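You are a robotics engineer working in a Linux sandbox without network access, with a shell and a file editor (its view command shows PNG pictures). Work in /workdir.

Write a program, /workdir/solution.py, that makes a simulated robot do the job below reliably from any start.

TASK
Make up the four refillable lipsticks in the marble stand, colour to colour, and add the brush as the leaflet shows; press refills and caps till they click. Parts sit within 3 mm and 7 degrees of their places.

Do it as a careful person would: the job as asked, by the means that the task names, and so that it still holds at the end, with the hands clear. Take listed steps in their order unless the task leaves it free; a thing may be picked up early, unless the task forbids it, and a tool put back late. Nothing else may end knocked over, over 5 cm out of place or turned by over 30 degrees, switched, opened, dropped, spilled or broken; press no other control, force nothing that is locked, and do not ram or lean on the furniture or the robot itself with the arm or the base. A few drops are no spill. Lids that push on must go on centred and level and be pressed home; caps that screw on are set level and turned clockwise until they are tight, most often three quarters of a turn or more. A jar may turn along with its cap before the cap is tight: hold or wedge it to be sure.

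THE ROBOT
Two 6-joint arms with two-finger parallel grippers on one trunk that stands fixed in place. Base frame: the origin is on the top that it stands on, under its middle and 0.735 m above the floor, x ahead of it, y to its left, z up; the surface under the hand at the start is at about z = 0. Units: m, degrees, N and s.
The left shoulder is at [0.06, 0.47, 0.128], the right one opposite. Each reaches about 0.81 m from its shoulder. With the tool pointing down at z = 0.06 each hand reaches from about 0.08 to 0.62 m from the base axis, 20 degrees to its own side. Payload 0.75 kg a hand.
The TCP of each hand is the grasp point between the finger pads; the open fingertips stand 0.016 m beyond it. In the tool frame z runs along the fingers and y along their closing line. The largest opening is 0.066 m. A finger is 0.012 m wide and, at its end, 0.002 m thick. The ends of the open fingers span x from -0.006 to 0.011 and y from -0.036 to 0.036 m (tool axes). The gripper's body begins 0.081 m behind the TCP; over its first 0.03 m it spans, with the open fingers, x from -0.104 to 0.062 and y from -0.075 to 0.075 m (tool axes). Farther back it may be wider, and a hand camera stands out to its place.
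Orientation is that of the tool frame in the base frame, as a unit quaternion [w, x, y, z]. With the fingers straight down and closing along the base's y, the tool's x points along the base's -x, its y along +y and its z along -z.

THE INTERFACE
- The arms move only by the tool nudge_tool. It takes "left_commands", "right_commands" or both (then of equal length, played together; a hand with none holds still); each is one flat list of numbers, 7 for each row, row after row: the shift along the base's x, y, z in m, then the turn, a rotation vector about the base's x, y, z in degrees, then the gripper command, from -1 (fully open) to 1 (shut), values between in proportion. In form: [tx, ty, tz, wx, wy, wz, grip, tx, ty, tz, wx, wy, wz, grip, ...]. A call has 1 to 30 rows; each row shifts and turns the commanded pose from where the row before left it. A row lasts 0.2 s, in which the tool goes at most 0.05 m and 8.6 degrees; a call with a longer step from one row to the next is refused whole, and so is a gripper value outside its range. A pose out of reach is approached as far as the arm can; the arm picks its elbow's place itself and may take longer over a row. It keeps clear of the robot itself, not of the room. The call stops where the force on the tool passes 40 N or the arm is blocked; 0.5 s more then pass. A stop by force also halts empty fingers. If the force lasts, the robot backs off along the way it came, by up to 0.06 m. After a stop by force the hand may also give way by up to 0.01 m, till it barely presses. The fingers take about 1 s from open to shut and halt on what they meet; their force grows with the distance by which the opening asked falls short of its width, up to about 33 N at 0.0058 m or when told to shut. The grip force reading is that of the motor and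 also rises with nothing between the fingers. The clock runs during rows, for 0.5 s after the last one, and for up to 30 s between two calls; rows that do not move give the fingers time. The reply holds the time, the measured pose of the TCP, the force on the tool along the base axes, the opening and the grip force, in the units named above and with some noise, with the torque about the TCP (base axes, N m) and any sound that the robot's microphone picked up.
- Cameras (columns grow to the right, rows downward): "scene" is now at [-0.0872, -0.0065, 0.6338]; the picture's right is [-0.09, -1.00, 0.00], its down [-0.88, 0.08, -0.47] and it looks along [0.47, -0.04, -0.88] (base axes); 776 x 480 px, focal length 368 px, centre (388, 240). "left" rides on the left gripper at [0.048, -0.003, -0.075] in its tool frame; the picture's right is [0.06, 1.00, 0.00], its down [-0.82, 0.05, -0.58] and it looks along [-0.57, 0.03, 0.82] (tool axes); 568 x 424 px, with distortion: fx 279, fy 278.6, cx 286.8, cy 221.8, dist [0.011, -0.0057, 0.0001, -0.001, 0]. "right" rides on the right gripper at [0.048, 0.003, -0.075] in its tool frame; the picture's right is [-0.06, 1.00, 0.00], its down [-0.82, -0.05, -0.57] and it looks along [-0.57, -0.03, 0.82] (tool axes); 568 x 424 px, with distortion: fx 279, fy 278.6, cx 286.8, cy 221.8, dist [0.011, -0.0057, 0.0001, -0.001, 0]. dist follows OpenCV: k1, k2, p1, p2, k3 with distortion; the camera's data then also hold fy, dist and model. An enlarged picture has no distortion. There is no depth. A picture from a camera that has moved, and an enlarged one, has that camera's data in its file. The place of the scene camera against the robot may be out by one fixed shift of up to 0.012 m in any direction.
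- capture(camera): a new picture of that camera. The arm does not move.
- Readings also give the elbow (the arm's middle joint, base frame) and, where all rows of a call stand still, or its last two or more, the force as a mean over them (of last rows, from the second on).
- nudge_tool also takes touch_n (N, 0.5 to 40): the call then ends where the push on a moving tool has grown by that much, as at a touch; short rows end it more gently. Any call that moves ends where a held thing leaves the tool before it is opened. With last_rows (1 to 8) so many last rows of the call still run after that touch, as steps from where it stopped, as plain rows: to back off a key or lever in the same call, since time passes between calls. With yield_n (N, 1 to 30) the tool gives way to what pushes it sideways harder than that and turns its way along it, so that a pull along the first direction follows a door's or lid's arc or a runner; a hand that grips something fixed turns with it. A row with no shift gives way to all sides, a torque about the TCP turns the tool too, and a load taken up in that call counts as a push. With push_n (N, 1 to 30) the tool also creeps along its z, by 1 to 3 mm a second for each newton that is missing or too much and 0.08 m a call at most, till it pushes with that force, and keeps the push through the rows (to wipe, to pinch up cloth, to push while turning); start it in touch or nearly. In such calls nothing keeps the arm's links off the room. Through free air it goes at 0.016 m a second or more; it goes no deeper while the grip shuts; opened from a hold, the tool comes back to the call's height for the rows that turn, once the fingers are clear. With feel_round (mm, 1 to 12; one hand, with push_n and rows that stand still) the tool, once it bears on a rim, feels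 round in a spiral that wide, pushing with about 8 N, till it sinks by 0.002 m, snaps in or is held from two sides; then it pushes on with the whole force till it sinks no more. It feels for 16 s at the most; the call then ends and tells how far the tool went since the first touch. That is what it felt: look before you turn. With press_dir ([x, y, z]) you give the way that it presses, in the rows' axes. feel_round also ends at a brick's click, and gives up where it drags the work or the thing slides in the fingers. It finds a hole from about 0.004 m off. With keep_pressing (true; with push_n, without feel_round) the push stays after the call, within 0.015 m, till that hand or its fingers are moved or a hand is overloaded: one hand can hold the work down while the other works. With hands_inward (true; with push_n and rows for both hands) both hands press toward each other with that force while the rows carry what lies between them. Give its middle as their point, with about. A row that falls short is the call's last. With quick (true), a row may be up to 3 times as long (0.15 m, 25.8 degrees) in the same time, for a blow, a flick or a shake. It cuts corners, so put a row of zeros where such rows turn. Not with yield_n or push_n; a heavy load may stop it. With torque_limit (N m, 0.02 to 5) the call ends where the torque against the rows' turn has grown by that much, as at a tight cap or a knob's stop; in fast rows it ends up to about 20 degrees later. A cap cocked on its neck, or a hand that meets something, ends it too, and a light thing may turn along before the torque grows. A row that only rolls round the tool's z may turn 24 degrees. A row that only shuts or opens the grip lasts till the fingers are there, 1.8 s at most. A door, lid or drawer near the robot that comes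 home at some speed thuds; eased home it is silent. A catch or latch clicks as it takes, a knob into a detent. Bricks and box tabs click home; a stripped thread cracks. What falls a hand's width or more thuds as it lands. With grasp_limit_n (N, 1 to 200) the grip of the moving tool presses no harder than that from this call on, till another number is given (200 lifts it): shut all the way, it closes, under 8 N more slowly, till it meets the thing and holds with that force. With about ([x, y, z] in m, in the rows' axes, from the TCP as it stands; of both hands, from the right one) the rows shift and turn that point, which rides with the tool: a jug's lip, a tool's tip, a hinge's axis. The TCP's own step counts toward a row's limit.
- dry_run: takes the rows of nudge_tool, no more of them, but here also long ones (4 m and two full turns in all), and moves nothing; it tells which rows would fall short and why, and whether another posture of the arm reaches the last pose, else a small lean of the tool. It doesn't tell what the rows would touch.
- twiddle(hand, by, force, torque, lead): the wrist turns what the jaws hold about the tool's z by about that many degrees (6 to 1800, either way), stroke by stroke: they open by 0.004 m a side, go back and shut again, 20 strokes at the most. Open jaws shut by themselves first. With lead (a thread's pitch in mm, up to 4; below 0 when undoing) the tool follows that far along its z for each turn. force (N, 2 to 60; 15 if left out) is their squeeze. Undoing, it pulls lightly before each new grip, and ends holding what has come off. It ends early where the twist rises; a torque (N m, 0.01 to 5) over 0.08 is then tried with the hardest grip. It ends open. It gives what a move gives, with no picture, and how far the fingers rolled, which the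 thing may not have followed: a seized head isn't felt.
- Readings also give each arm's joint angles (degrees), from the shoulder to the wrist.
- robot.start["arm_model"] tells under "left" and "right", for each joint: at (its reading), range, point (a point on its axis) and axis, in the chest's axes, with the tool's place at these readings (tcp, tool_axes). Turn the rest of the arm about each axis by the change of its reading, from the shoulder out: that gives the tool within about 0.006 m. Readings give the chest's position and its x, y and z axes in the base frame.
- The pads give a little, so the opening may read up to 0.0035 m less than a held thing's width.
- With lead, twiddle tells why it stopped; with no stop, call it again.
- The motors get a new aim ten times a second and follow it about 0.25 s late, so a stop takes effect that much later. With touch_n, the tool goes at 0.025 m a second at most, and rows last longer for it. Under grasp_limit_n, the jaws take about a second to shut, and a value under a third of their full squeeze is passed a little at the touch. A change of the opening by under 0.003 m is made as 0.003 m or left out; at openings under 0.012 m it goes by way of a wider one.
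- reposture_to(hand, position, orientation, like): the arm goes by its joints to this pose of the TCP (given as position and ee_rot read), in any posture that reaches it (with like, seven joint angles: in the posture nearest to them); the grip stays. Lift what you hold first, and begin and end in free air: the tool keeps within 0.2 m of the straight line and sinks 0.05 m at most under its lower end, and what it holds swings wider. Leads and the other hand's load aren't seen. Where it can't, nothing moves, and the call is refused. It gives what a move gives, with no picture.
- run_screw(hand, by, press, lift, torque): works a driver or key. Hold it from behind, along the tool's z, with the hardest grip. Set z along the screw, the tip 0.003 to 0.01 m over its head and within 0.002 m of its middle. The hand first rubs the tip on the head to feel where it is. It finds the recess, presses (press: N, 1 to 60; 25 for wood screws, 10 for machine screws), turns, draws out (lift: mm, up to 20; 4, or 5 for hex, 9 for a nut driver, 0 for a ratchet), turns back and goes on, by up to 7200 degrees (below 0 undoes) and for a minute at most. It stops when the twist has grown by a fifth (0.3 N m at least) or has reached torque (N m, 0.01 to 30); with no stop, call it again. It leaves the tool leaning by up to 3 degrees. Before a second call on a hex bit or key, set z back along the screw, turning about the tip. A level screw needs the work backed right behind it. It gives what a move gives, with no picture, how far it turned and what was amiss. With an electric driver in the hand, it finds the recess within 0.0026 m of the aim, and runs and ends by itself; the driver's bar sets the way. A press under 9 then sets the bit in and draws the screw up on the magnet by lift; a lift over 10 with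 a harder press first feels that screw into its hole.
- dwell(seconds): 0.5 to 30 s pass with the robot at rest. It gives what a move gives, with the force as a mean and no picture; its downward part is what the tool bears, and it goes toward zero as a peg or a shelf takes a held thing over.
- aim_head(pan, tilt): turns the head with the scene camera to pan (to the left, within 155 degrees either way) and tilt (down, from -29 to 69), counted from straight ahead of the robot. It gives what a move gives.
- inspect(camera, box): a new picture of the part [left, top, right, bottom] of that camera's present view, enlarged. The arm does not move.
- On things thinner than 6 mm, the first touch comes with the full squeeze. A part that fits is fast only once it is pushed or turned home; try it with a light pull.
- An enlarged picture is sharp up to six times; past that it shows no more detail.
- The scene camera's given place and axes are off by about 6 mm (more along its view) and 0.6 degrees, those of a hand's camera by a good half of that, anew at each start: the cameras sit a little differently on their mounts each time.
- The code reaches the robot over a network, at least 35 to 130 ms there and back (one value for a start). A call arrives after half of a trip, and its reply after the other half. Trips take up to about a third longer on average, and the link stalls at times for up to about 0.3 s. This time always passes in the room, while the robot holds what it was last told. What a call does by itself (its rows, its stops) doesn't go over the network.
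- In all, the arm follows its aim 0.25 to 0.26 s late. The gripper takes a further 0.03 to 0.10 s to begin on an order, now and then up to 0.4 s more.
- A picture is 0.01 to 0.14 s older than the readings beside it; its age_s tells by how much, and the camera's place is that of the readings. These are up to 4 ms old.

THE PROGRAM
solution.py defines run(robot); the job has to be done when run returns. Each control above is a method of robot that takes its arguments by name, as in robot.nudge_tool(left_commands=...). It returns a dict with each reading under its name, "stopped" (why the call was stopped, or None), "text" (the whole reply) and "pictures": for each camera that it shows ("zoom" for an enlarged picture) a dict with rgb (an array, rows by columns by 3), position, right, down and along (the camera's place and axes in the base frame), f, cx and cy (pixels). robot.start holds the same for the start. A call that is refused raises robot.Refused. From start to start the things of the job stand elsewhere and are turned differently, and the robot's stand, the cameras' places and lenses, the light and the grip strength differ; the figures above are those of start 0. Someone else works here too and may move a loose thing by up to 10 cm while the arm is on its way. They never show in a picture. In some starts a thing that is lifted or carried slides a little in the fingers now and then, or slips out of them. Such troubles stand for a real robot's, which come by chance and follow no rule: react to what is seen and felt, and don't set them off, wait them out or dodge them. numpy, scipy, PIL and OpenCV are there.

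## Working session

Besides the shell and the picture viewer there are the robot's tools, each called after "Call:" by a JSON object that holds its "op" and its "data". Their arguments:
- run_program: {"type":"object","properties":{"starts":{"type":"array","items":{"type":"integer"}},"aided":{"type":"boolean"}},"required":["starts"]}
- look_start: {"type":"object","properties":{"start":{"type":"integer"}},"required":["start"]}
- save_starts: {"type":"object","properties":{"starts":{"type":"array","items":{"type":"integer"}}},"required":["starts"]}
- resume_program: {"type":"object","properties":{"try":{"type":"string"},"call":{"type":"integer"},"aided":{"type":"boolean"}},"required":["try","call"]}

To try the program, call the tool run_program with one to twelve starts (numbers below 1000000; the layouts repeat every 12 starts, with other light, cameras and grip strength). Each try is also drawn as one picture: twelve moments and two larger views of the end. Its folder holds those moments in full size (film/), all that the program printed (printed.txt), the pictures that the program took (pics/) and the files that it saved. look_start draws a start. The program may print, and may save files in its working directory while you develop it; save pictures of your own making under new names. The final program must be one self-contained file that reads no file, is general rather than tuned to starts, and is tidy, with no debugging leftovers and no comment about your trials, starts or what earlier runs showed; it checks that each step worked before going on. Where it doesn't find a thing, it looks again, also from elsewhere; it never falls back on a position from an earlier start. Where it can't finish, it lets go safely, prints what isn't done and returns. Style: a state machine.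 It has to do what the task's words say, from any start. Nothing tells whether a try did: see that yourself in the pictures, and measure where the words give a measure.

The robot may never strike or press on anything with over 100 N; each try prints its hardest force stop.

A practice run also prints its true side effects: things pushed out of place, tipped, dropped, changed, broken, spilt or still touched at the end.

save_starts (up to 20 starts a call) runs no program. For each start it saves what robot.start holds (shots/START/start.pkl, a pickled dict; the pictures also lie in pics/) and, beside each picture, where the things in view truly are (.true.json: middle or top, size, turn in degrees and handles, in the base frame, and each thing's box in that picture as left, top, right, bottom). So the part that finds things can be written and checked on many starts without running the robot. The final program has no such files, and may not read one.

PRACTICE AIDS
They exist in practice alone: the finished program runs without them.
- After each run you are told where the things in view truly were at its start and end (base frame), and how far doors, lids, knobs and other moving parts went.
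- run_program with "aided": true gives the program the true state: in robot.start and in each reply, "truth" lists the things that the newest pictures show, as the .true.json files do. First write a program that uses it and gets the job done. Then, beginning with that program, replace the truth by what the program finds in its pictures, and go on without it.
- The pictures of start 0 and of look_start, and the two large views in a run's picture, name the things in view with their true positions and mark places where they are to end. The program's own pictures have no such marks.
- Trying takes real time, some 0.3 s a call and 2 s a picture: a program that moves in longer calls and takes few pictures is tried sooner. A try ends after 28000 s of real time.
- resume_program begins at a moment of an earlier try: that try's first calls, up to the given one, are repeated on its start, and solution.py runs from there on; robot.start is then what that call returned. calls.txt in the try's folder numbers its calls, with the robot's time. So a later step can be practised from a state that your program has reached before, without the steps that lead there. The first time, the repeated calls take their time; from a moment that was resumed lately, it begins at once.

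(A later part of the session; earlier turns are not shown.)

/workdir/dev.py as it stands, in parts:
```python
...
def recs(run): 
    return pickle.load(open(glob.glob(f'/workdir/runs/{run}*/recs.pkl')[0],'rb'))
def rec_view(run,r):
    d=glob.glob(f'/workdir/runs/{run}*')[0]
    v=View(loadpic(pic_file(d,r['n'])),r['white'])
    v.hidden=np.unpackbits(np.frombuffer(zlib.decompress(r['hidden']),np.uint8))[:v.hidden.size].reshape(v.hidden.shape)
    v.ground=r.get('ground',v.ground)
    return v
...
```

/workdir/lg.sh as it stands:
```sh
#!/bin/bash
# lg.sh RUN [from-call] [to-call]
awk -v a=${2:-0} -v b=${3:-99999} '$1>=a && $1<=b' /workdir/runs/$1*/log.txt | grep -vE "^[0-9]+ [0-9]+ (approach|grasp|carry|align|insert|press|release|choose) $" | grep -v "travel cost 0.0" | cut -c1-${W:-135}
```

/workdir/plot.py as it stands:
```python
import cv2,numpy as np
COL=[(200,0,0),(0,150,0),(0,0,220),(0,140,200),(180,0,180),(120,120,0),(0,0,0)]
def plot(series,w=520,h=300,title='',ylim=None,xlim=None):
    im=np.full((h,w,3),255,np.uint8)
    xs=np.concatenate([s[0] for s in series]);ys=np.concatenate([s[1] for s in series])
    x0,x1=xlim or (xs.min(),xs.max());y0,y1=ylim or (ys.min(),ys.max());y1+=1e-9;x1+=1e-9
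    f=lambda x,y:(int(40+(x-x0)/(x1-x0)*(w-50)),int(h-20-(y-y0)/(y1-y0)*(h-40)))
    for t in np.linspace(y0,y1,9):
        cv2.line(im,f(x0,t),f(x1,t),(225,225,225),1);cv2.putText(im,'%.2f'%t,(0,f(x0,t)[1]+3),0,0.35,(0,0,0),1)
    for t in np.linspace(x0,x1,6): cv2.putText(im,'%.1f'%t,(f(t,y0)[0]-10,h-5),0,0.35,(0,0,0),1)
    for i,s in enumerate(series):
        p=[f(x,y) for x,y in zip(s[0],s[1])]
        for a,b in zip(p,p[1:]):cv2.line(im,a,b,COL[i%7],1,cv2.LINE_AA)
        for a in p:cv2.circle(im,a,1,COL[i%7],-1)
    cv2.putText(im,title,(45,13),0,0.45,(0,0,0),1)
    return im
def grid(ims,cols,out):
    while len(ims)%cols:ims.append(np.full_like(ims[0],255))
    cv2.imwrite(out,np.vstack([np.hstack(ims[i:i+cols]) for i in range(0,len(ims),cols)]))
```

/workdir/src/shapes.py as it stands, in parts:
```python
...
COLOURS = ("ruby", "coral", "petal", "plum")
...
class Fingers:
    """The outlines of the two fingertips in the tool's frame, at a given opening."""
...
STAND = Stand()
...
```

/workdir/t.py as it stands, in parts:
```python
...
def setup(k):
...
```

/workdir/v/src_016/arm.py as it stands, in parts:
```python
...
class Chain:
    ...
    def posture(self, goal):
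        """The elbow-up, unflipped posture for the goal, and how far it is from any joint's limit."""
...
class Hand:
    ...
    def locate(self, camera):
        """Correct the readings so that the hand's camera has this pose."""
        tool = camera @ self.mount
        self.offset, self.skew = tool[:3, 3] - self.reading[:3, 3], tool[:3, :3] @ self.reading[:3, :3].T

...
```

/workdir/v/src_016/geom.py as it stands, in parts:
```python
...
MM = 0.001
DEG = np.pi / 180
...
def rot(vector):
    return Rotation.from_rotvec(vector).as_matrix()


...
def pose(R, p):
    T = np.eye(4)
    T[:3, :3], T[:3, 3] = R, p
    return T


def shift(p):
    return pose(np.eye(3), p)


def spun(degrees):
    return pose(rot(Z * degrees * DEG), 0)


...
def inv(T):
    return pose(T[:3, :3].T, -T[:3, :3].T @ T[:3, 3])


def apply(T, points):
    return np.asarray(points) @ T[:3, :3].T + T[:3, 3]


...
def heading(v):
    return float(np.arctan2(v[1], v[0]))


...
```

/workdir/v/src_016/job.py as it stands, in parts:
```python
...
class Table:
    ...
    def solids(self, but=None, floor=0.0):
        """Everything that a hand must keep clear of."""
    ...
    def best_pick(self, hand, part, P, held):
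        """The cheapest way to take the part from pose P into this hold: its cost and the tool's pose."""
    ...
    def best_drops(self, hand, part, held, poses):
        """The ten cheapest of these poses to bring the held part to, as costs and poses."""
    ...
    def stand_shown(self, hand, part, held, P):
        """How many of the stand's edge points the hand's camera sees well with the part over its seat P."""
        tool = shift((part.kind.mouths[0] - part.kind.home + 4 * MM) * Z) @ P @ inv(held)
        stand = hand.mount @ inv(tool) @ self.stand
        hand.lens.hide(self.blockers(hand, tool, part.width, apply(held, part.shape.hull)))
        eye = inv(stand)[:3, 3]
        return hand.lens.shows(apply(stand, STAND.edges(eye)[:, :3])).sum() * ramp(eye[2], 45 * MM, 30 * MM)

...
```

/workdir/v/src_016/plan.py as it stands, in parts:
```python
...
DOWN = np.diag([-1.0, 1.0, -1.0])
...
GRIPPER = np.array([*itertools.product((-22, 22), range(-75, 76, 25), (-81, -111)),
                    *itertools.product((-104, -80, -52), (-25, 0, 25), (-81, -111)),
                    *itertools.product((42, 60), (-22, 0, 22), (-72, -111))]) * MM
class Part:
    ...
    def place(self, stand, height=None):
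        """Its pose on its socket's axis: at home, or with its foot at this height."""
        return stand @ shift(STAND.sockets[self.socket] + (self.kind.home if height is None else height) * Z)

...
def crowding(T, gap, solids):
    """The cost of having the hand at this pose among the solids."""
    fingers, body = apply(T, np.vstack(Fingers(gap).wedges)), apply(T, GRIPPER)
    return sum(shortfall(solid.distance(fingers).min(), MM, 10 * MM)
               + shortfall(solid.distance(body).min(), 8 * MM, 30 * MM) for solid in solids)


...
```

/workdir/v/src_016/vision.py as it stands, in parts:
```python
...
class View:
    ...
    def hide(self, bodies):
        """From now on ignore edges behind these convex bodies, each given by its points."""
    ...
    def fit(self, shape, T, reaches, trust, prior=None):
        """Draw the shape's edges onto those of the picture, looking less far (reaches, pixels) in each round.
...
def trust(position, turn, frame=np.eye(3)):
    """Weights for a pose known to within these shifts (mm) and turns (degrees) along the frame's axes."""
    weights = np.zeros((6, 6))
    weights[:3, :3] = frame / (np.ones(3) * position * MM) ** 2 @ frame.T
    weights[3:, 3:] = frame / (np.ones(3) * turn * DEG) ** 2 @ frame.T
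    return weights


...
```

View /workdir/v/m.png

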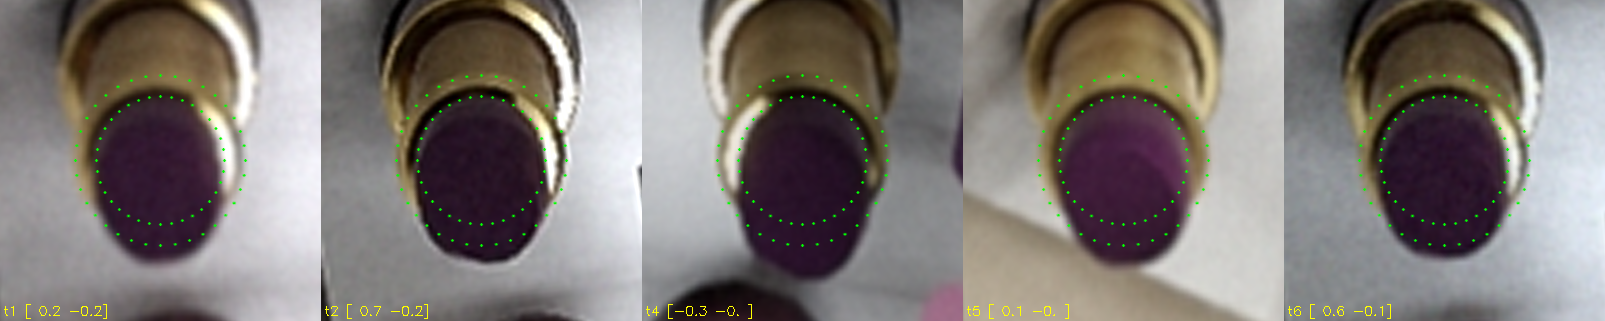

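```bash
cd /workdir && export OMP_NUM_THREADS=1; cat > tb.py <<'E'
from t import *
for k in (0,1,3,5,7,10):
    J=setup(k);Tb=J.table
    for p in Tb.parts[:-1]: p.pose=p.place(Tb.stand);p.seated=p.done=True
    p=Tb.parts[-1];P0=p.pose;h=Tb.hands[1]
    print(k,'brush',p.middle,'hole',p.place(Tb.stand)[:3,3])
    for lean in (43,50,55,60,65,70):
      for hh in (52,62):
        R=DOWN@rot(Y*lean*DEG);held=inv(pose(R,hh*MM*Z-R@(np.array([3.5,0,8])*MM)))
        p.pose=P0;c,T=Tb.best_pick(h,p,P0,held);qp,m=h.chain.posture(T);p.pose=None
        seats=Tb.best_drops(h,p,held,[p.place(Tb.stand)@spun(s) for s in range(0,360,15)])
        c2,P=seats[0];T2=P@inv(held);q,m2=h.chain.posture(T2)
        print('  lean',lean,hh,'pick %.1f'%c,(qp/DEG).round(),'put %.1f crowd %.1f'%(c2,crowding(T2,0.02,Tb.solids(p))),(q/DEG).round(),'az %.0f'%(heading(T2[:3,2])/DEG),'shown',int(Tb.stand_shown(h,p,held,P)),'low %.0f'%(apply(T2,GRIPPER)[:,2].min()/MM))
E
python3 tb.py
```

```text
0 brush [ 0.23 -0.28  0.02] hole [ 0.14 -0.11  0.01]
  lean 43 52 pick 1.0 [  20.   -7.  162.   94.   39. -145.] put 0.1 crowd 0.0 [ 55.  16. 114.  46.  69.  53.] az 157 shown 117 low 50
  lean 43 62 pick 1.0 [  17.   -8.  163.   91.   41. -145.] put 0.1 crowd 0.0 [ 56.  20. 104.  39.  80.  49.] az 172 shown 101 low 60
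  lean 50 52 pick 0.8 [  26.  -11.  159.   81.   32. -126.] put 0.0 crowd 0.0 [ 54.  25. 104.  43.  83.  44.] az 172 shown 68 low 33
  lean 50 62 pick 0.8 [  23.  -12.  160.   79.   33. -127.] put 0.0 crowd 0.0 [ 54.  24. 103.  43.  84.  45.] az 172 shown 61 low 43
  lean 55 52 pick 0.8 [  30.  -12.  157.   68.   28. -110.] put 0.2 crowd 0.2 [ 53.  27. 103.  46.  86.  42.] az 172 shown 39 low 21
  lean 55 62 pick 0.7 [  27.  -13.  158.   67.   30. -111.] put 0.0 crowd 0.0 [ 53.  26. 103.  46.  87.  43.] az 172 shown 26 low 31
  lean 60 52 pick 0.8 [ 34. -12. 154.  53.  27. -93.] put 0.9 crowd 0.9 [ 52.  30. 102.  49.  89.  40.] az 172 shown 28 low 9
  lean 60 62 pick 0.8 [ 31. -14. 155.  53.  28. -94.] put 0.3 crowd 0.2 [ 52.  29. 102.  49.  90.  41.] az 172 shown 27 low 19
  lean 65 52 pick 0.7 [ 37. -12. 151.  39.  27. -76.] put 11.1 crowd 11.0 [ 58.   6. 152. 131.  49.  18.] az 97 shown 91 low -2
  lean 65 62 pick 0.7 [ 35. -14. 153.  39.  28. -78.] put 1.0 crowd 1.0 [ 58.   3. 152. 129.  47.  21.] az 97 shown 82 low 8
  lean 70 52 pick 0.6 [ 40. -11. 148.  26.  30. -61.] put 23.4 crowd 22.5 [ 57.  10. 154. 135.  58.  12.] az 97 shown 73 low -13
  lean 70 62 pick 0.6 [ 39. -13. 150.  27.  30. -63.] put 12.1 crowd 11.8 [ 57.   7. 154. 133.  56.  15.] az 97 shown 73 low -3
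1 brush [ 0.24 -0.28  0.02] hole [ 0.11 -0.12  0.01]
  lean 43 52 pick 0.8 [  15.   -2.  156.   83.   44. -143.] put 0.1 crowd 0.0 [ 58.   7. 127.  55.  56.  58.] az 143 shown 120 low 50
  lean 43 62 pick 0.8 [  12.   -3.  156.   80.   45. -144.] put 0.1 crowd 0.0 [ 58.  12. 118.  47.  68.  55.] az 158 shown 102 low 60
  lean 50 52 pick 0.7 [  20.   -6.  154.   73.   38. -128.] put 0.1 crowd 0.0 [ 55.  16. 119.  52.  71.  47.] az 158 shown 68 low 33
  lean 50 62 pick 0.7 [  18.   -6.  154.   71.   39. -129.] put 0.1 crowd 0.0 [ 55.  15. 118.  52.  72.  49.] az 158 shown 62 low 43
  lean 55 52 pick 0.7 [  24.   -7.  152.   63.   34. -115.] put 0.2 crowd 0.2 [ 54.  18. 119.  56.  74.  43.] az 158 shown 35 low 21
  lean 55 62 pick 0.7 [  22.   -8.  153.   62.   36. -117.] put 0.0 crowd 0.0 [ 54.  17. 118.  55.  75.  45.] az 158 shown 30 low 31
  lean 60 52 pick 0.7 [  28.   -8.  150.   52.   32. -101.] put 0.9 crowd 0.9 [ 52.  21. 119.  59.  77.  40.] az 158 shown 28 low 9
  lean 60 62 pick 0.7 [  26.   -9.  151.   52.   34. -103.] put 0.3 crowd 0.2 [ 52.  19. 118.  58.  78.  41.] az 158 shown 26 low 19
  lean 65 52 pick 0.6 [ 32.  -8. 147.  40.  32. -87.] put 11.1 crowd 11.0 [ 51.  24. 118.  62.  80.  37.] az 158 shown 29 low -2
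  lean 65 62 pick 0.6 [ 30.  -9. 149.  40.  33. -89.] put 1.0 crowd 1.0 [ 51.  22. 118.  61.  81.  38.] az 158 shown 19 low 8
  lean 70 52 pick 0.6 [ 35.  -8. 145.  29.  33. -74.] put 23.4 crowd 22.5 [ 109.   11.  152. -117.   61.  -17.] az 53 shown 184 low -13
  lean 70 62 pick 0.6 [ 33.  -9. 146.  29.  34. -76.] put 12.1 crowd 11.8 [ 109.    8.  152. -116.   60.  -19.] az 53 shown 167 low -3
3 brush [ 0.2  -0.27  0.02] hole [ 0.14 -0.11  0.01]
  lean 43 52 pick 1.1 [  27.   -9.  165.   99.   37. -146.] put 0.1 crowd 0.0 [ 56.  20. 107.  41.  76.  49.] az 168 shown 119 low 50
  lean 43 62 pick 1.4 [  24.  -10.  166.   96.   39. -145.] put 0.0 crowd 0.0 [58. 24. 98. 34. 87. 44.] az -177 shown 103 low 60
  lean 50 52 pick 0.9 [  33.  -13.  161.   85.   29. -125.] put 0.0 crowd 0.0 [ 54.  23. 106.  45.  81.  45.] az 168 shown 65 low 33
  lean 50 62 pick 0.9 [  30.  -14.  163.   82.   31. -126.] put 0.0 crowd 0.0 [ 54.  22. 106.  45.  82.  46.] az 168 shown 64 low 43
  lean 55 52 pick 0.9 [  37.  -14.  159.   70.   25. -108.] put 0.2 crowd 0.2 [ 52.  26. 106.  48.  84.  43.] az 168 shown 46 low 21
  lean 55 62 pick 0.8 [  34.  -16.  160.   69.   27. -108.] put 0.0 crowd 0.0 [ 52.  25. 105.  48.  85.  44.] az 168 shown 47 low 31
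  lean 60 52 pick 0.9 [ 41. -15. 156.  53.  24. -88.] put 0.9 crowd 0.9 [ 51.  28. 105.  51.  87.  41.] az 168 shown 32 low 9
  lean 60 62 pick 0.8 [ 38. -16. 157.  53.  26. -90.] put 0.3 crowd 0.2 [ 51.  27. 105.  51.  88.  42.] az 168 shown 24 low 19
  lean 65 52 pick 0.8 [ 44. -14. 153.  37.  25. -70.] put 11.1 crowd 11.0 [ 50.  31. 104.  53.  90.  39.] az 168 shown 22 low -2
  lean 65 62 pick 0.8 [ 42. -16. 155.  38.  26. -72.] put 1.0 crowd 1.0 [ 50.  30. 104.  53.  91.  40.] az 168 shown 21 low 8
  lean 70 52 pick 0.6 [ 47. -13. 150.  24.  28. -55.] put 23.4 crowd 22.5 [ 103.   12.  149. -117.   60.  -18.] az 48 shown 124 low -13
  lean 70 62 pick 0.6 [ 45. -15. 152.  25.  29. -57.] put 12.1 crowd 11.8 [ 103.    9.  149. -116.   59.  -21.] az 48 shown 114 low -3
5 brush [ 0.23 -0.28  0.02] hole [ 0.19 -0.13  0.01]
  lean 43 52 pick 0.8 [  18.   -3.  156.   82.   45. -143.] put 0.1 crowd 0.0 [ 48.  22. 105.  39.  79.  48.] az 164 shown 128 low 50
  lean 43 62 pick 0.8 [  15.   -3.  157.   79.   46. -144.] put 0.1 crowd 0.0 [ 48.  21. 104.  39.  80.  49.] az 164 shown 144 low 60
  lean 50 52 pick 0.7 [  24.   -6.  154.   72.   38. -128.] put 0.1 crowd 0.0 [ 43.  13. 123.  59.  63.  51.] az 134 shown 84 low 33
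  lean 50 62 pick 0.7 [  21.   -7.  155.   70.   40. -129.] put 0.1 crowd 0.0 [ 44.  18. 113.  50.  74.  49.] az 149 shown 122 low 43
  lean 55 52 pick 0.7 [  28.   -8.  152.   63.   35. -116.] put 0.2 crowd 0.2 [ 41.  16. 123.  63.  66.  46.] az 134 shown 86 low 21
  lean 55 62 pick 0.7 [  25.   -9.  153.   62.   36. -117.] put 0.1 crowd 0.0 [ 41.  14. 123.  63.  67.  47.] az 134 shown 95 low 31
  lean 60 52 pick 0.7 [  32.   -9.  150.   52.   33. -102.] put 0.9 crowd 0.9 [ 39.  18. 124.  67.  70.  41.] az 134 shown 78 low 9
  lean 60 62 pick 0.7 [  29.  -10.  151.   51.   34. -103.] put 0.3 crowd 0.2 [ 39.  17. 123.  67.  70.  43.] az 134 shown 84 low 19
  lean 65 52 pick 0.6 [ 35.  -9. 148.  40.  32. -87.] put 11.1 crowd 11.0 [ 50.   6. 152. 131.  49.  18.] az 89 shown 192 low -2
  lean 65 62 pick 0.6 [ 33. -10. 149.  40.  33. -90.] put 1.0 crowd 1.0 [ 50.   3. 152. 129.  47.  21.] az 89 shown 181 low 8
  lean 70 52 pick 0.6 [ 39.  -8. 146.  29.  33. -74.] put 23.4 crowd 22.5 [ 49.  10. 153. 134.  58.  13.] az 89 shown 185 low -13
  lean 70 62 pick 0.6 [ 37. -10. 147.  29.  34. -76.] put 12.1 crowd 11.8 [ 49.   7. 153. 133.  56.  15.] az 89 shown 169 low -3
7 brush [ 0.24 -0.27  0.02] hole [ 0.11 -0.11  0.01]
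  lean 43 52 pick 0.8 [  18.   -2.  156.   85.   43. -143.] put 0.1 crowd 0.0 [ 59.   6. 129.  58.  53.  61.] az 138 shown 116 low 50
  lean 43 62 pick 0.8 [  15.   -3.  157.   82.   44. -143.] put 0.1 crowd 0.0 [ 58.  10. 120.  49.  64.  57.] az 153 shown 109 low 60
  lean 50 52 pick 0.7 [  24.   -6.  154.   74.   37. -127.] put 0.1 crowd 0.0 [ 55.  14. 121.  56.  67.  49.] az 153 shown 69 low 33
  lean 50 62 pick 0.7 [  21.   -6.  154.   73.   38. -128.] put 0.1 crowd 0.0 [ 55.  13. 121.  55.  68.  50.] az 153 shown 64 low 43
  lean 55 52 pick 0.7 [  28.   -7.  152.   64.   33. -114.] put 0.2 crowd 0.2 [ 54.  17. 121.  59.  70.  44.] az 153 shown 42 low 21
  lean 55 62 pick 0.7 [  25.   -8.  153.   63.   35. -115.] put 0.1 crowd 0.0 [ 54.  15. 121.  59.  71.  46.] az 153 shown 30 low 31
  lean 60 52 pick 0.7 [  31.   -8.  149.   52.   31. -100.] put 0.9 crowd 0.9 [ 52.  19. 121.  63.  74.  40.] az 153 shown 26 low 9
  lean 60 62 pick 0.7 [  29.   -9.  151.   52.   33. -101.] put 0.3 crowd 0.2 [ 52.  18. 121.  62.  74.  42.] az 153 shown 25 low 19
  lean 65 52 pick 0.6 [ 35.  -8. 147.  40.  31. -85.] put 11.1 crowd 11.0 [ 51.  22. 121.  65.  77.  37.] az 153 shown 29 low -2
  lean 65 62 pick 0.6 [ 33.  -9. 148.  40.  32. -87.] put 1.0 crowd 1.0 [ 51.  21. 121.  65.  78.  38.] az 153 shown 20 low 8
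  lean 70 52 pick 0.6 [ 38.  -7. 145.  28.  33. -71.] put 23.4 crowd 22.5 [ 57.  10. 152. 122.  60.  15.] az 108 shown 30 low -13
  lean 70 62 pick 0.6 [ 36.  -9. 146.  29.  33. -74.] put 12.1 crowd 11.8 [ 57.   8. 152. 121.  59.  18.] az 108 shown 23 low -3
10 brush [ 0.17 -0.26  0.02] hole [ 0.13 -0.13  0.01]
  lean 43 52 pick 1.3 [  30.   -9.  165.   92.   40. -145.] put 0.1 crowd 0.0 [102.   6. 130. -57.  54. -59.] az 20 shown 57 low 50
  lean 43 62 pick 1.8 [  26.  -10.  166.   89.   42. -145.] put 0.1 crowd 0.0 [102.   4. 129. -55.  55. -61.] az 20 shown 64 low 60
  lean 50 52 pick 0.9 [  37.  -14.  162.   80.   32. -126.] put 0.1 crowd 0.0 [105.   8. 131. -64.  58. -50.] az 20 shown 38 low 33
  lean 50 62 pick 1.0 [  33.  -15.  163.   78.   34. -127.] put 0.1 crowd 0.0 [105.   7. 131. -63.  59. -52.] az 20 shown 37 low 43
  lean 55 52 pick 0.8 [  41.  -15.  160.   68.   29. -110.] put 0.2 crowd 0.2 [107.  11. 132. -69.  61. -44.] az 20 shown 28 low 21
  lean 55 62 pick 0.8 [  38.  -16.  161.   66.   30. -111.] put 0.1 crowd 0.0 [107.   9. 131. -68.  62. -46.] az 20 shown 26 low 31
  lean 60 52 pick 0.8 [ 45. -16. 157.  53.  27. -92.] put 0.9 crowd 0.9 [109.  13. 132. -73.  65. -38.] az 20 shown 21 low 9
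  lean 60 62 pick 0.7 [ 43. -17. 158.  53.  28. -94.] put 0.3 crowd 0.2 [109.  12. 132. -72.  66. -41.] az 20 shown 11 low 19
  lean 65 52 pick 0.7 [ 49. -15. 154.  38.  27. -75.] put 11.1 crowd 11.0 [111.  16. 133. -76.  69. -34.] az 20 shown 20 low -2
  lean 65 62 pick 0.7 [ 47. -17. 156.  39.  29. -77.] put 1.0 crowd 1.0 [111.  14. 132. -75.  70. -36.] az 20 shown 17 low 8
  lean 70 52 pick 0.6 [ 53. -14. 151.  26.  30. -61.] put 23.4 crowd 22.5 [ 105.   10.  153. -118.   61.  -16.] az 50 shown 127 low -13
  lean 70 62 pick 0.6 [ 51. -16. 153.  26.  30. -63.] put 12.1 crowd 11.8 [ 105.    7.  153. -117.   60.  -19.] az 50 shown 116 low -3
```

```bash
cd /workdir && export OMP_NUM_THREADS=1; cat > al.py <<'E'
from dev import *
# replay align looks: foot position by stand alone and with the target
for run in sys.argv[2:]:
    R=recs(run);print(run)
    for h,s in zip(R,R[1:]):
        if h['tag']=='held' and s['tag']=='stand' and h['n']==s['n'] and sys.argv[1] in h['part']:
            n=h['part'].split();c=COLOURS.index(n[0]);case=Part('case',c);part=Part(n[1],c)
            vh=rec_view(run,h);frame=h['mount'][:3,:3]
            Th,sh=vh.locate(part.shape,h['T'],3*MM,6*MM,trust([5,1,5],[1,3,1],frame))
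            v=rec_view(run,s);T,sc=v.fit(STAND,s['T'],(3,2,2),trust(30,5))
            f0=(inv(s['T'])@h['T'])[:3,3]-STAND.sockets[c];f1=(inv(T)@Th)[:3,3]-STAND.sockets[c]
            rd=inv(s['stand'])[:3,:3]@apply(h['reading'],(inv(h['mount'])@Th)[:3,3])
            txt='%3d old %s new %s'%(h['n'],np.round(f0/MM,1),np.round(f1/MM,1))
            if n[1]!='case':
                below=Part('case' if n[1]=='refill' else 'refill',c)
                vh.hide([apply(h['mount'],x) for x in Fingers(h['gap']+2*MM).hulls]+[apply(Th,part.shape.hull)])
                vh.ground=T@shift((18 if n[1]=='cap' else 0)*MM*Z)
                home=T@below.place(np.eye(4))
                Tb,sb=vh.locate(below.shape,home,3*MM,0,trust([3,3,0.2],0.2,T[:3,:3]))
                d=(inv(T)@Tb)[:3,3]-below.place(np.eye(4))[:3,3];f1=f1-d
                txt+=' target %.2f %s -> %s'%(sb,np.round(d/MM,1),np.round(f1/MM,1))
            if 'base' not in dir() or last!=(run,h['part']): base=f1-rd;last=(run,h['part'])
            print(txt,'drift',np.round((f1-rd-base)/MM,1))
E
python3 al.py cap 016_start5 016_start1 016_start4 | cut -c1-150
```

```text
016_start5
214 old [ 0.2  3.5 65.2] new [-1.3  2.1 62.6] target 0.93 [-0.3  0.4 -0. ] -> [-1.   1.7 62.6] drift [0. 0. 0.]
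216 old [-0.6 -1.9 67.5] new [ 0.2 -2.7 67.4] target 0.91 [-0.7  0.5 -0. ] -> [ 1.  -3.3 67.5] drift [ 0.2 -0.3 -0.8]
224 old [-1.6  1.9 67.2] new [-1.  -0.2 65.1] target 0.85 [-0.6  0.5 -0. ] -> [-0.4 -0.6 65.1] drift [ 0.1 -0.3 -0.4]
229 old [ 0.  -1.7 59.7] new [ 0.7 -2.5 59.6] target 0.91 [-0.4  0.3 -0. ] -> [ 1.1 -2.8 59.6] drift [ 0.2 -0.4 -0.1]
237 old [-0.6  0.4 62. ] new [ 0.  -1.2 60.3] target 0.80 [ 0.4 -0.2  0. ] -> [-0.4 -1.  60.3] drift [-1.   0.4 -0.5]
248 old [ 4.8 -2.6 74.3] new [ 3.5 -2.8 75.3] target 0.87 [-0.3  0.5 -0. ] -> [ 3.8 -3.3 75.3] drift [-0.4  0.2 -0.4]
250 old [-0.9  2.1 69.5] new [-0.5 -0.2 67.1] target 0.89 [ 1.3 -0.4  0. ] -> [-1.8  0.3 67.1] drift [-1.6  0.6  0.2]
252 old [ 0.3 -1.4 68.4] new [ 1.2 -2.3 68.4] target 0.82 [-0.3  0.5 -0. ] -> [ 1.6 -2.9 68.4] drift [-0.7 -0.1 -0.7]
260 old [ 1.3  0.6 65. ] new [ 2.4 -1.2 63.3] target 0.82 [ 1.1 -0.4  0. ] -> [ 1.2 -0.8 63.3] drift [-1.5  0.6 -0.3]
268 old [ 0.5 -1.6 60.4] new [ 1.4 -2.4 60.3] target 0.84 [ 0.1  0.2 -0. ] -> [ 1.3 -2.5 60.3] drift [-0.3 -0.1 -0.4]
276 old [ 2.4  0.3 68.6] new [ 3.4 -1.4 67.1] target 0.86 [-0.1  0.3 -0. ] -> [ 3.5 -1.8 67.1] drift [-0.6 -0.  -0.5]
284 old [-1.4 -0.4 59.4] new [-0.3 -2.3 58.2] target 0.89 [-0.1  0.5 -0. ] -> [-0.1 -2.8 58.2] drift [-0.2 -0.2 -0.4]
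295 old [ 0.8 -1.2 69.4] new [ 1.7 -2.  69.3] target 0.87 [-0.2  0.1 -0. ] -> [ 1.9 -2.1 69.3] drift [-0.3  0.4 -0.4]
303 old [-0.6  0.  65.5] new [ 0.4 -1.7 63.9] target 0.81 [ 0.7 -0.5 -0. ] -> [-0.3 -1.2 63.9] drift [-1.4  1.1 -0.5]
315 old [-0.8 -1.9 66.3] new [ 0.2 -3.  66.4] target 0.87 [-0.5 -0.1 -0. ] -> [ 0.7 -2.9 66.4] drift [-0.1  0.4 -0.4]
323 old [-0.7  1.1 59.9] new [-0.1 -0.1 59. ] target 0.93 [ 0. -0.  0.] -> [-0.2 -0.  59. ] drift [-0.1  0.1  0.2]
331 old [-1.3 -0.2 60.7] new [-0.4 -1.4 60. ] target 0.87 [-0.6  0.2 -0. ] -> [ 0.2 -1.6 60. ] drift [-0.4  0.  -0.5]
339 old [ 0.2 -0.6 63. ] new [ 1.4 -1.9 62.3] target 0.79 [ 0.8 -0.5  0. ] -> [ 0.6 -1.4 62.3] drift [-1.3  1.1 -0.2]
346 old [ 3.6 -2.  69.2] new [ 2.5 -2.5 69.6] target 0.88 [-0.6 -0.  -0. ] -> [ 3.2 -2.5 69.6] drift [-0.1  0.3 -0.9]
348 old [-1.5  1.7 69.7] new [-0.5  0.3 68.9] target 0.72 [ 1.  -0.6  0. ] -> [-1.6  0.8 68.9] drift [-1.4  1.4  0. ]
355 old [-1.2 -1.3 61.3] new [ 0.1 -2.5 60.3] target 0.82 [ 0.4 -0.6  0. ] -> [-0.2 -1.9 60.3] drift [-1.   0.4 -0.9]
363 old [-0.1 -0.6 60.2] new [ 0.9 -1.8 59.6] target 0.88 [ 0.1  0.  -0. ] -> [ 0.8 -1.8 59.6] drift [-0.3 -0.1  0. ]
375 old [ 0.1  1.3 71.8] new [ 1.6 -0.  71.6] target 0.84 [-0.9  0.1 -0. ] -> [ 2.5 -0.1 71.6] drift [-0.2 -0.1 -0.3]
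383 old [ 2.2 -2.  57.8] new [ 3.2 -3.  57.5] target 0.90 [-0.7 -0.2 -0. ] -> [ 3.9 -2.8 57.5] drift [ 0.1 -1.  -0.8]
391 old [-0.9 -0.5 60.3] new [ 0.3 -1.5 60.1] target 0.83 [ 0.5 -0.6  0. ] -> [-0.2 -0.9 60.1] drift [-1.4 -0.2 -0.6]
399 old [ 0.7 -1.3 62.8] new [ 2.  -2.5 62.7] target 0.89 [-0.3 -0.2 -0. ] -> [ 2.3 -2.3 62.8] drift [-0.4 -0.7 -0.8]
406 old [ 0.2  0.  62.8] new [ 1.3 -1.  62.4] target 0.90 [-0.9  0.1 -0. ] -> [ 2.2 -1.1 62.4] drift [-0.1 -0.8 -1. ]
446 old [-0.3 -0.1 82.6] new [ 0.1 -0.4 82. ] target 0.79 [ 0.   0.1 -0. ] -> [ 0.1 -0.5 82. ] drift [ 4.1  1.3 -0.4]
448 old [ 1.  -0.4 68.4] new [ 1.4 -0.5 67.9] target 0.85 [ 0.1 -0.1 -0. ] -> [ 1.3 -0.4 67.9] drift [ 3.9  0.7 -0.3]
451 old [ 0.5 -0.3 60.8] new [ 0.8 -0.2 60.3] target 0.82 [ 0.3 -0.1 -0. ] -> [ 0.5 -0.1 60.3] drift [ 3.8  0.5 -0.6]
016_start1
152 old [-1.8 -0.3 63.2] new [-1.7  0.1 62.8] target 0.94 [ 0.2 -0.4  0. ] -> [-1.9  0.5 62.8] drift [0. 0. 0.]
160 old [-2.1  1.2 62.9] new [-2.   1.7 62.5] target 0.77 [0.5 0.9 0. ] -> [-2.5  0.8 62.4] drift [-0.7 -1.1 -0.1]
168 old [ 1.1 -0.3 62. ] new [ 1.4  0.1 61.4] target 0.92 [ 0.3 -0.4  0. ] -> [ 1.1  0.5 61.4] drift [ 0.1  0.4 -0.1]
176 old [-0.4 -2.4 62.4] new [-0.1 -1.8 62. ] target 0.97 [ 0.2 -0.4  0. ] -> [-0.3 -1.5 61.9] drift [-0.   0.2 -0.2]
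184 old [ 0.3  1.2 63. ] new [ 0.5  1.6 62.5] target 0.80 [0.5 1.  0. ] -> [-0.   0.6 62.4] drift [-0.4 -1.  -0.2]
196 old [ 3.5  0.5 72.1] new [ 2.9 -1.7 72.8] target 0.78 [ 0.2 -0.3 -0. ] -> [ 2.7 -1.4 72.8] drift [-0.2  0.2 -0.1]
198 old [ 0.4 -1.2 68.6] new [ 0.8 -0.8 68.1] target 0.86 [ 0.  -0.2  0. ] -> [ 0.7 -0.6 68.1] drift [-0.3  0.5 -0.3]
206 old [-1.2 -0.2 59.9] new [-1.2  0.2 59.5] target 0.96 [ 0.2 -0.3  0. ] -> [-1.3  0.5 59.5] drift [-0.6  0.8 -0.8]
214 old [-0.4 -0.3 61.6] new [-0.2  0.  61.1] target 0.94 [ 0.3 -0.3  0. ] -> [-0.5  0.4 61.1] drift [-0.6  0.8 -0.9]
016_start4
192 old [-1.7  1.3 65.7] new [-1.3  1.1 65.2] target 0.00 [0. 0. 0.] -> [-1.3  1.1 65.2] drift [0. 0. 0.]
197 old [-0.5 -0.  61.7] new [ 0.  -0.2 61.2] target 0.00 [0. 0. 0.] -> [ 0.  -0.2 61.2] drift [-0.5  0.2 -0.5]
209 old [ 2.7  0.4 71.2] new [ 3.   0.  70.7] target 0.00 [ 0.  0. -0.] -> [ 3.   0.  70.7] drift [-0.1  0.4 -0.3]
217 old [-1.8 -0.3 63.7] new [-1.3 -0.8 63.2] target 0.00 [ 0.  0. -0.] -> [-1.3 -0.8 63.2] drift [-0.5  0.1 -0.4]
220 old [ 0.6  0.1 62.2] new [ 1.  -0.3 61.7] target 0.00 [ 0.  0. -0.] -> [ 1.  -0.3 61.7] drift [-0.1  0.3 -0.2]
```

```bash
cd /workdir && ./lg.sh 016_start7 | grep -vE " (stand|settled|ease) " | sed -n 14,110p | cut -c1-125; grep -h "would meet" runs/015_start3/log.txt | cut -c1-400 | head -3
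```

```text
12 12 found petal refill 0.80 [185.5 -317.1 32.0] [0.0 -0.0 1.0] True
12 12 found ruby case 0.75 [96.9 278.7 18.2] [-0.0 -0.0 1.0] True
12 12 found plum cap 0.69 [214.8 189.7 27.1] [-0.0 0.0 1.0] True
12 12 found plum case 0.68 [157.1 271.5 18.3] [-0.0 0.0 1.0] True
12 12 found petal case 0.67 [92.1 193.3 19.3] [-0.0 0.0 1.0] True
12 12 plan plum case cost 0.72 left lean 7
13 35 calibrate 
19 46 part 0.66 [-1.1 -7.0 -0.6 -0.4 -0.5 -0.6]
19 46 strangers [225.3 106.1 158.9]
21 48 part 0.00 [-8.5 3.4 -0.0 0.0 0.0 -0.0]
21 48 survey 
28 54 overview [160.8 -31.6 23.9 -116.8]
28 54 found plum case 0.71 [96.8 234.4 18.7] [-0.0 0.0 1.0] True
28 54 examine 
31 63 examined plum case 0.65 [95.6 224.3 12.4] [-0.2 0.3 0.9] [-1.1 -10.1 -6.3]
31 63 plan plum case cost 0.73 left lean 7
35 70 part 0.64 [3.1 2.9 -3.2 -3.5 -1.4 -4.0]
37 72 part 0.54 [4.8 -5.1 -1.0 -0.7 -0.7 7.7]
42 78 at [-0.5 -2.4 1.8 -0.6 -0.1 -0.6]
43 80 shut 19.099999999999998 32.6
43 80 UPSET the part is not between the fingers
43 80 recover 
45 83 survey 
52 90 overview [160.8 -31.6 23.9 -116.8]
52 90 examine 
55 99 examined plum case 0.68 [93.3 233.3 16.9] [0.0 0.3 0.9] [-9.4 10.5 9.1]
55 99 plan plum case cost 0.73 left lean 7
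59 107 part 0.63 [4.9 -6.3 -3.5 -1.8 -0.3 6.0]
61 109 part 0.48 [2.5 -0.8 -3.1 1.2 0.0 3.1]
63 112 at [-1.0 0.2 0.1 0.1 0.1 -0.3]
64 114 shut 22.1 32.9
67 117 held 0.73 [9.6 -1.0 -7.7 0.1 12.1 -0.0]
67 117 use cost 3.62 True
68 121 over [82.5 41.5 52.9 0.7 83.7 42.4]
69 121 held 0.80 [2.6 0.8 -2.5 -0.5 1.9 0.1]
69 121 foot [-3.3 0.3 40.0] [-5.4 2.2 42.5] tilt 2.7
71 124 held 0.79 [1.8 0.3 -1.4 -0.8 2.3 0.1]
71 124 foot [4.3 0.4 10.4] [2.6 2.0 11.5] tilt 2.8
79 131 held 0.91 [3.0 -0.0 -2.7 -0.0 3.3 0.0]
79 131 foot [-1.8 0.1 4.4] [-4.4 2.0 6.8] tilt 3.5
81 133 held 0.92 [-0.6 0.1 0.5 -0.2 -0.6 0.0]
81 133 foot [1.8 -0.1 10.9] [1.9 -0.9 11.1] tilt 0.6
89 141 held 0.92 [0.0 -0.0 0.0 -0.1 0.0 0.0]
89 141 foot [-1.1 -0.2 3.9] [-1.2 -0.2 3.7] tilt 0.4
92 144 held 0.95 [0.0 -0.0 -0.0 0.0 0.0 -0.0]
92 144 foot [-0.2 -0.4 4.3] [-0.3 -0.4 4.3] tilt 0.3
93 145 push [-0.8 0.3 -2.3] [-0.1 -0.3 1.8] 3.1 False
94 146 push [-0.0 -0.6 -3.7] [0.9 0.7 7.2] 8.5 False
94 146 BLOCKED 
97 150 held 0.94 [0.4 0.1 -0.1 -0.1 -0.0 0.0]
97 150 foot [-0.6 -0.4 11.2] [-0.4 0.0 11.3] tilt 0.1
100 152 held 0.97 [0.0 0.0 -0.0 -0.1 0.0 0.0]
100 152 foot [0.3 0.4 3.5] [-0.2 0.3 3.6] tilt 0.4
101 154 push [-1.0 -0.3 -1.6] [-0.1 -1.3 1.3] 1.3 False
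102 155 push [-0.1 -0.6 -3.8] [1.1 -0.9 8.3] 8.3 False
102 155 BLOCKED 
105 159 held 0.90 [0.0 0.1 0.0 -0.0 -0.1 0.0]
105 159 foot [-0.2 0.2 11.6] [0.2 0.1 11.4] tilt 0.1
113 166 held 0.96 [0.1 -0.1 -0.1 0.1 0.0 -0.0]
113 166 foot [-0.7 -0.4 5.1] [-0.9 -0.4 5.2] tilt 0.1
121 174 held 0.91 [0.3 0.0 -0.2 -0.1 0.3 0.0]
121 174 foot [0.2 2.3 1.2] [0.1 2.6 1.5] tilt 1.2
129 181 held 0.97 [-0.3 -0.0 0.2 0.1 -0.3 -0.0]
129 181 foot [0.5 0.2 4.5] [0.5 0.0 4.3] tilt 0.4
130 183 push [0.4 -0.6 -0.9] [0.8 -0.5 0.8] 1.1 False
131 184 push [0.6 -1.1 -3.6] [-1.2 0.3 8.7] 9.0 False
131 184 BLOCKED 
134 188 held 0.94 [1.0 -0.1 0.0 0.6 -0.3 -0.1]
134 188 foot [0.5 -0.2 10.0] [0.2 0.4 9.8] tilt 0.5
142 195 held 0.99 [0.0 -0.0 0.0 0.2 -0.0 -0.1]
142 195 foot [1.3 -0.3 5.3] [1.5 -0.7 5.7] tilt 0.4
150 203 held 0.90 [1.4 -0.2 -1.1 0.4 1.7 -0.1]
150 203 foot [-0.3 1.1 1.4] [-1.8 2.4 1.8] tilt 2.3
158 211 held 0.99 [-1.3 0.2 1.1 -0.2 -1.6 0.0]
158 211 foot [-0.2 0.5 4.7] [0.7 -0.8 4.3] tilt 1.5
165 217 held 0.99 [0.0 0.0 -0.1 -0.0 -0.1 0.0]
165 217 foot [-0.1 -0.1 3.4] [0.3 0.0 3.1] tilt 0.1
166 219 push [0.3 1.2 -2.3] [-0.4 0.5 2.7] 4.2 False
167 220 push [0.6 -0.5 -3.7] [-1.4 0.1 7.5] 9.0 False
167 220 BLOCKED 
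170 224 held 0.89 [0.1 0.0 0.1 0.2 -0.1 -0.0]
170 224 foot [-0.0 0.0 11.7] [0.0 0.0 11.6] tilt 0.1
178 232 held 0.99 [0.1 -0.1 -0.1 0.1 0.1 -0.0]
178 232 foot [0.1 -0.2 3.6] [-0.3 -0.3 3.6] tilt 0.3
179 233 push [0.2 -0.1 -2.1] [-1.0 -0.8 1.7] 2.1 False
180 235 push [0.1 -0.3 -3.6] [-0.7 -0.4 9.7] 10.1 False
180 235 BLOCKED 
183 238 held 0.91 [0.0 0.0 0.0 0.0 -0.0 -0.0]
183 238 foot [0.6 -2.4 15.1] [0.9 -2.1 15.1] tilt 0.6
185 240 held 0.93 [0.1 0.0 -0.1 -0.0 0.1 0.0]
185 240 foot [-0.2 3.3 6.5] [-0.4 3.5 6.5] tilt 0.8
193 247 held 1.00 [-0.1 -0.0 0.1 0.1 -0.1 -0.0]
193 247 foot [-0.6 -1.2 5.8] [-0.8 -1.7 5.8] tilt 0.0
201 254 held 1.00 [-0.0 -0.0 0.0 0.0 -0.1 -0.0]
201 254 foot [0.1 2.5 2.7] [0.4 2.4 2.7] tilt 0.4
208 261 held 0.97 [0.1 0.0 -0.1 0.0 0.1 -0.0]
208 261 foot [-0.2 0.2 4.5] [-0.4 0.4 4.6] tilt 0.2
61 ! None ["right hand out of reach, approached as far as the arm can: row 4 (row 4: the arm would meet the robot's body; short by 0.005 m and 1.0 degrees)"]
62 ! None ["right hand out of reach, approached as far as the arm can: row 1 (row 1: the arm would meet the robot's body; short by 0.011 m and 1.0 degrees)"]
63 ! None ["right hand out of reach, approached as far as the arm can: row 1 (row 1: the arm would meet the robot's body; short by 0.012 m and 1.0 degrees)"]
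```

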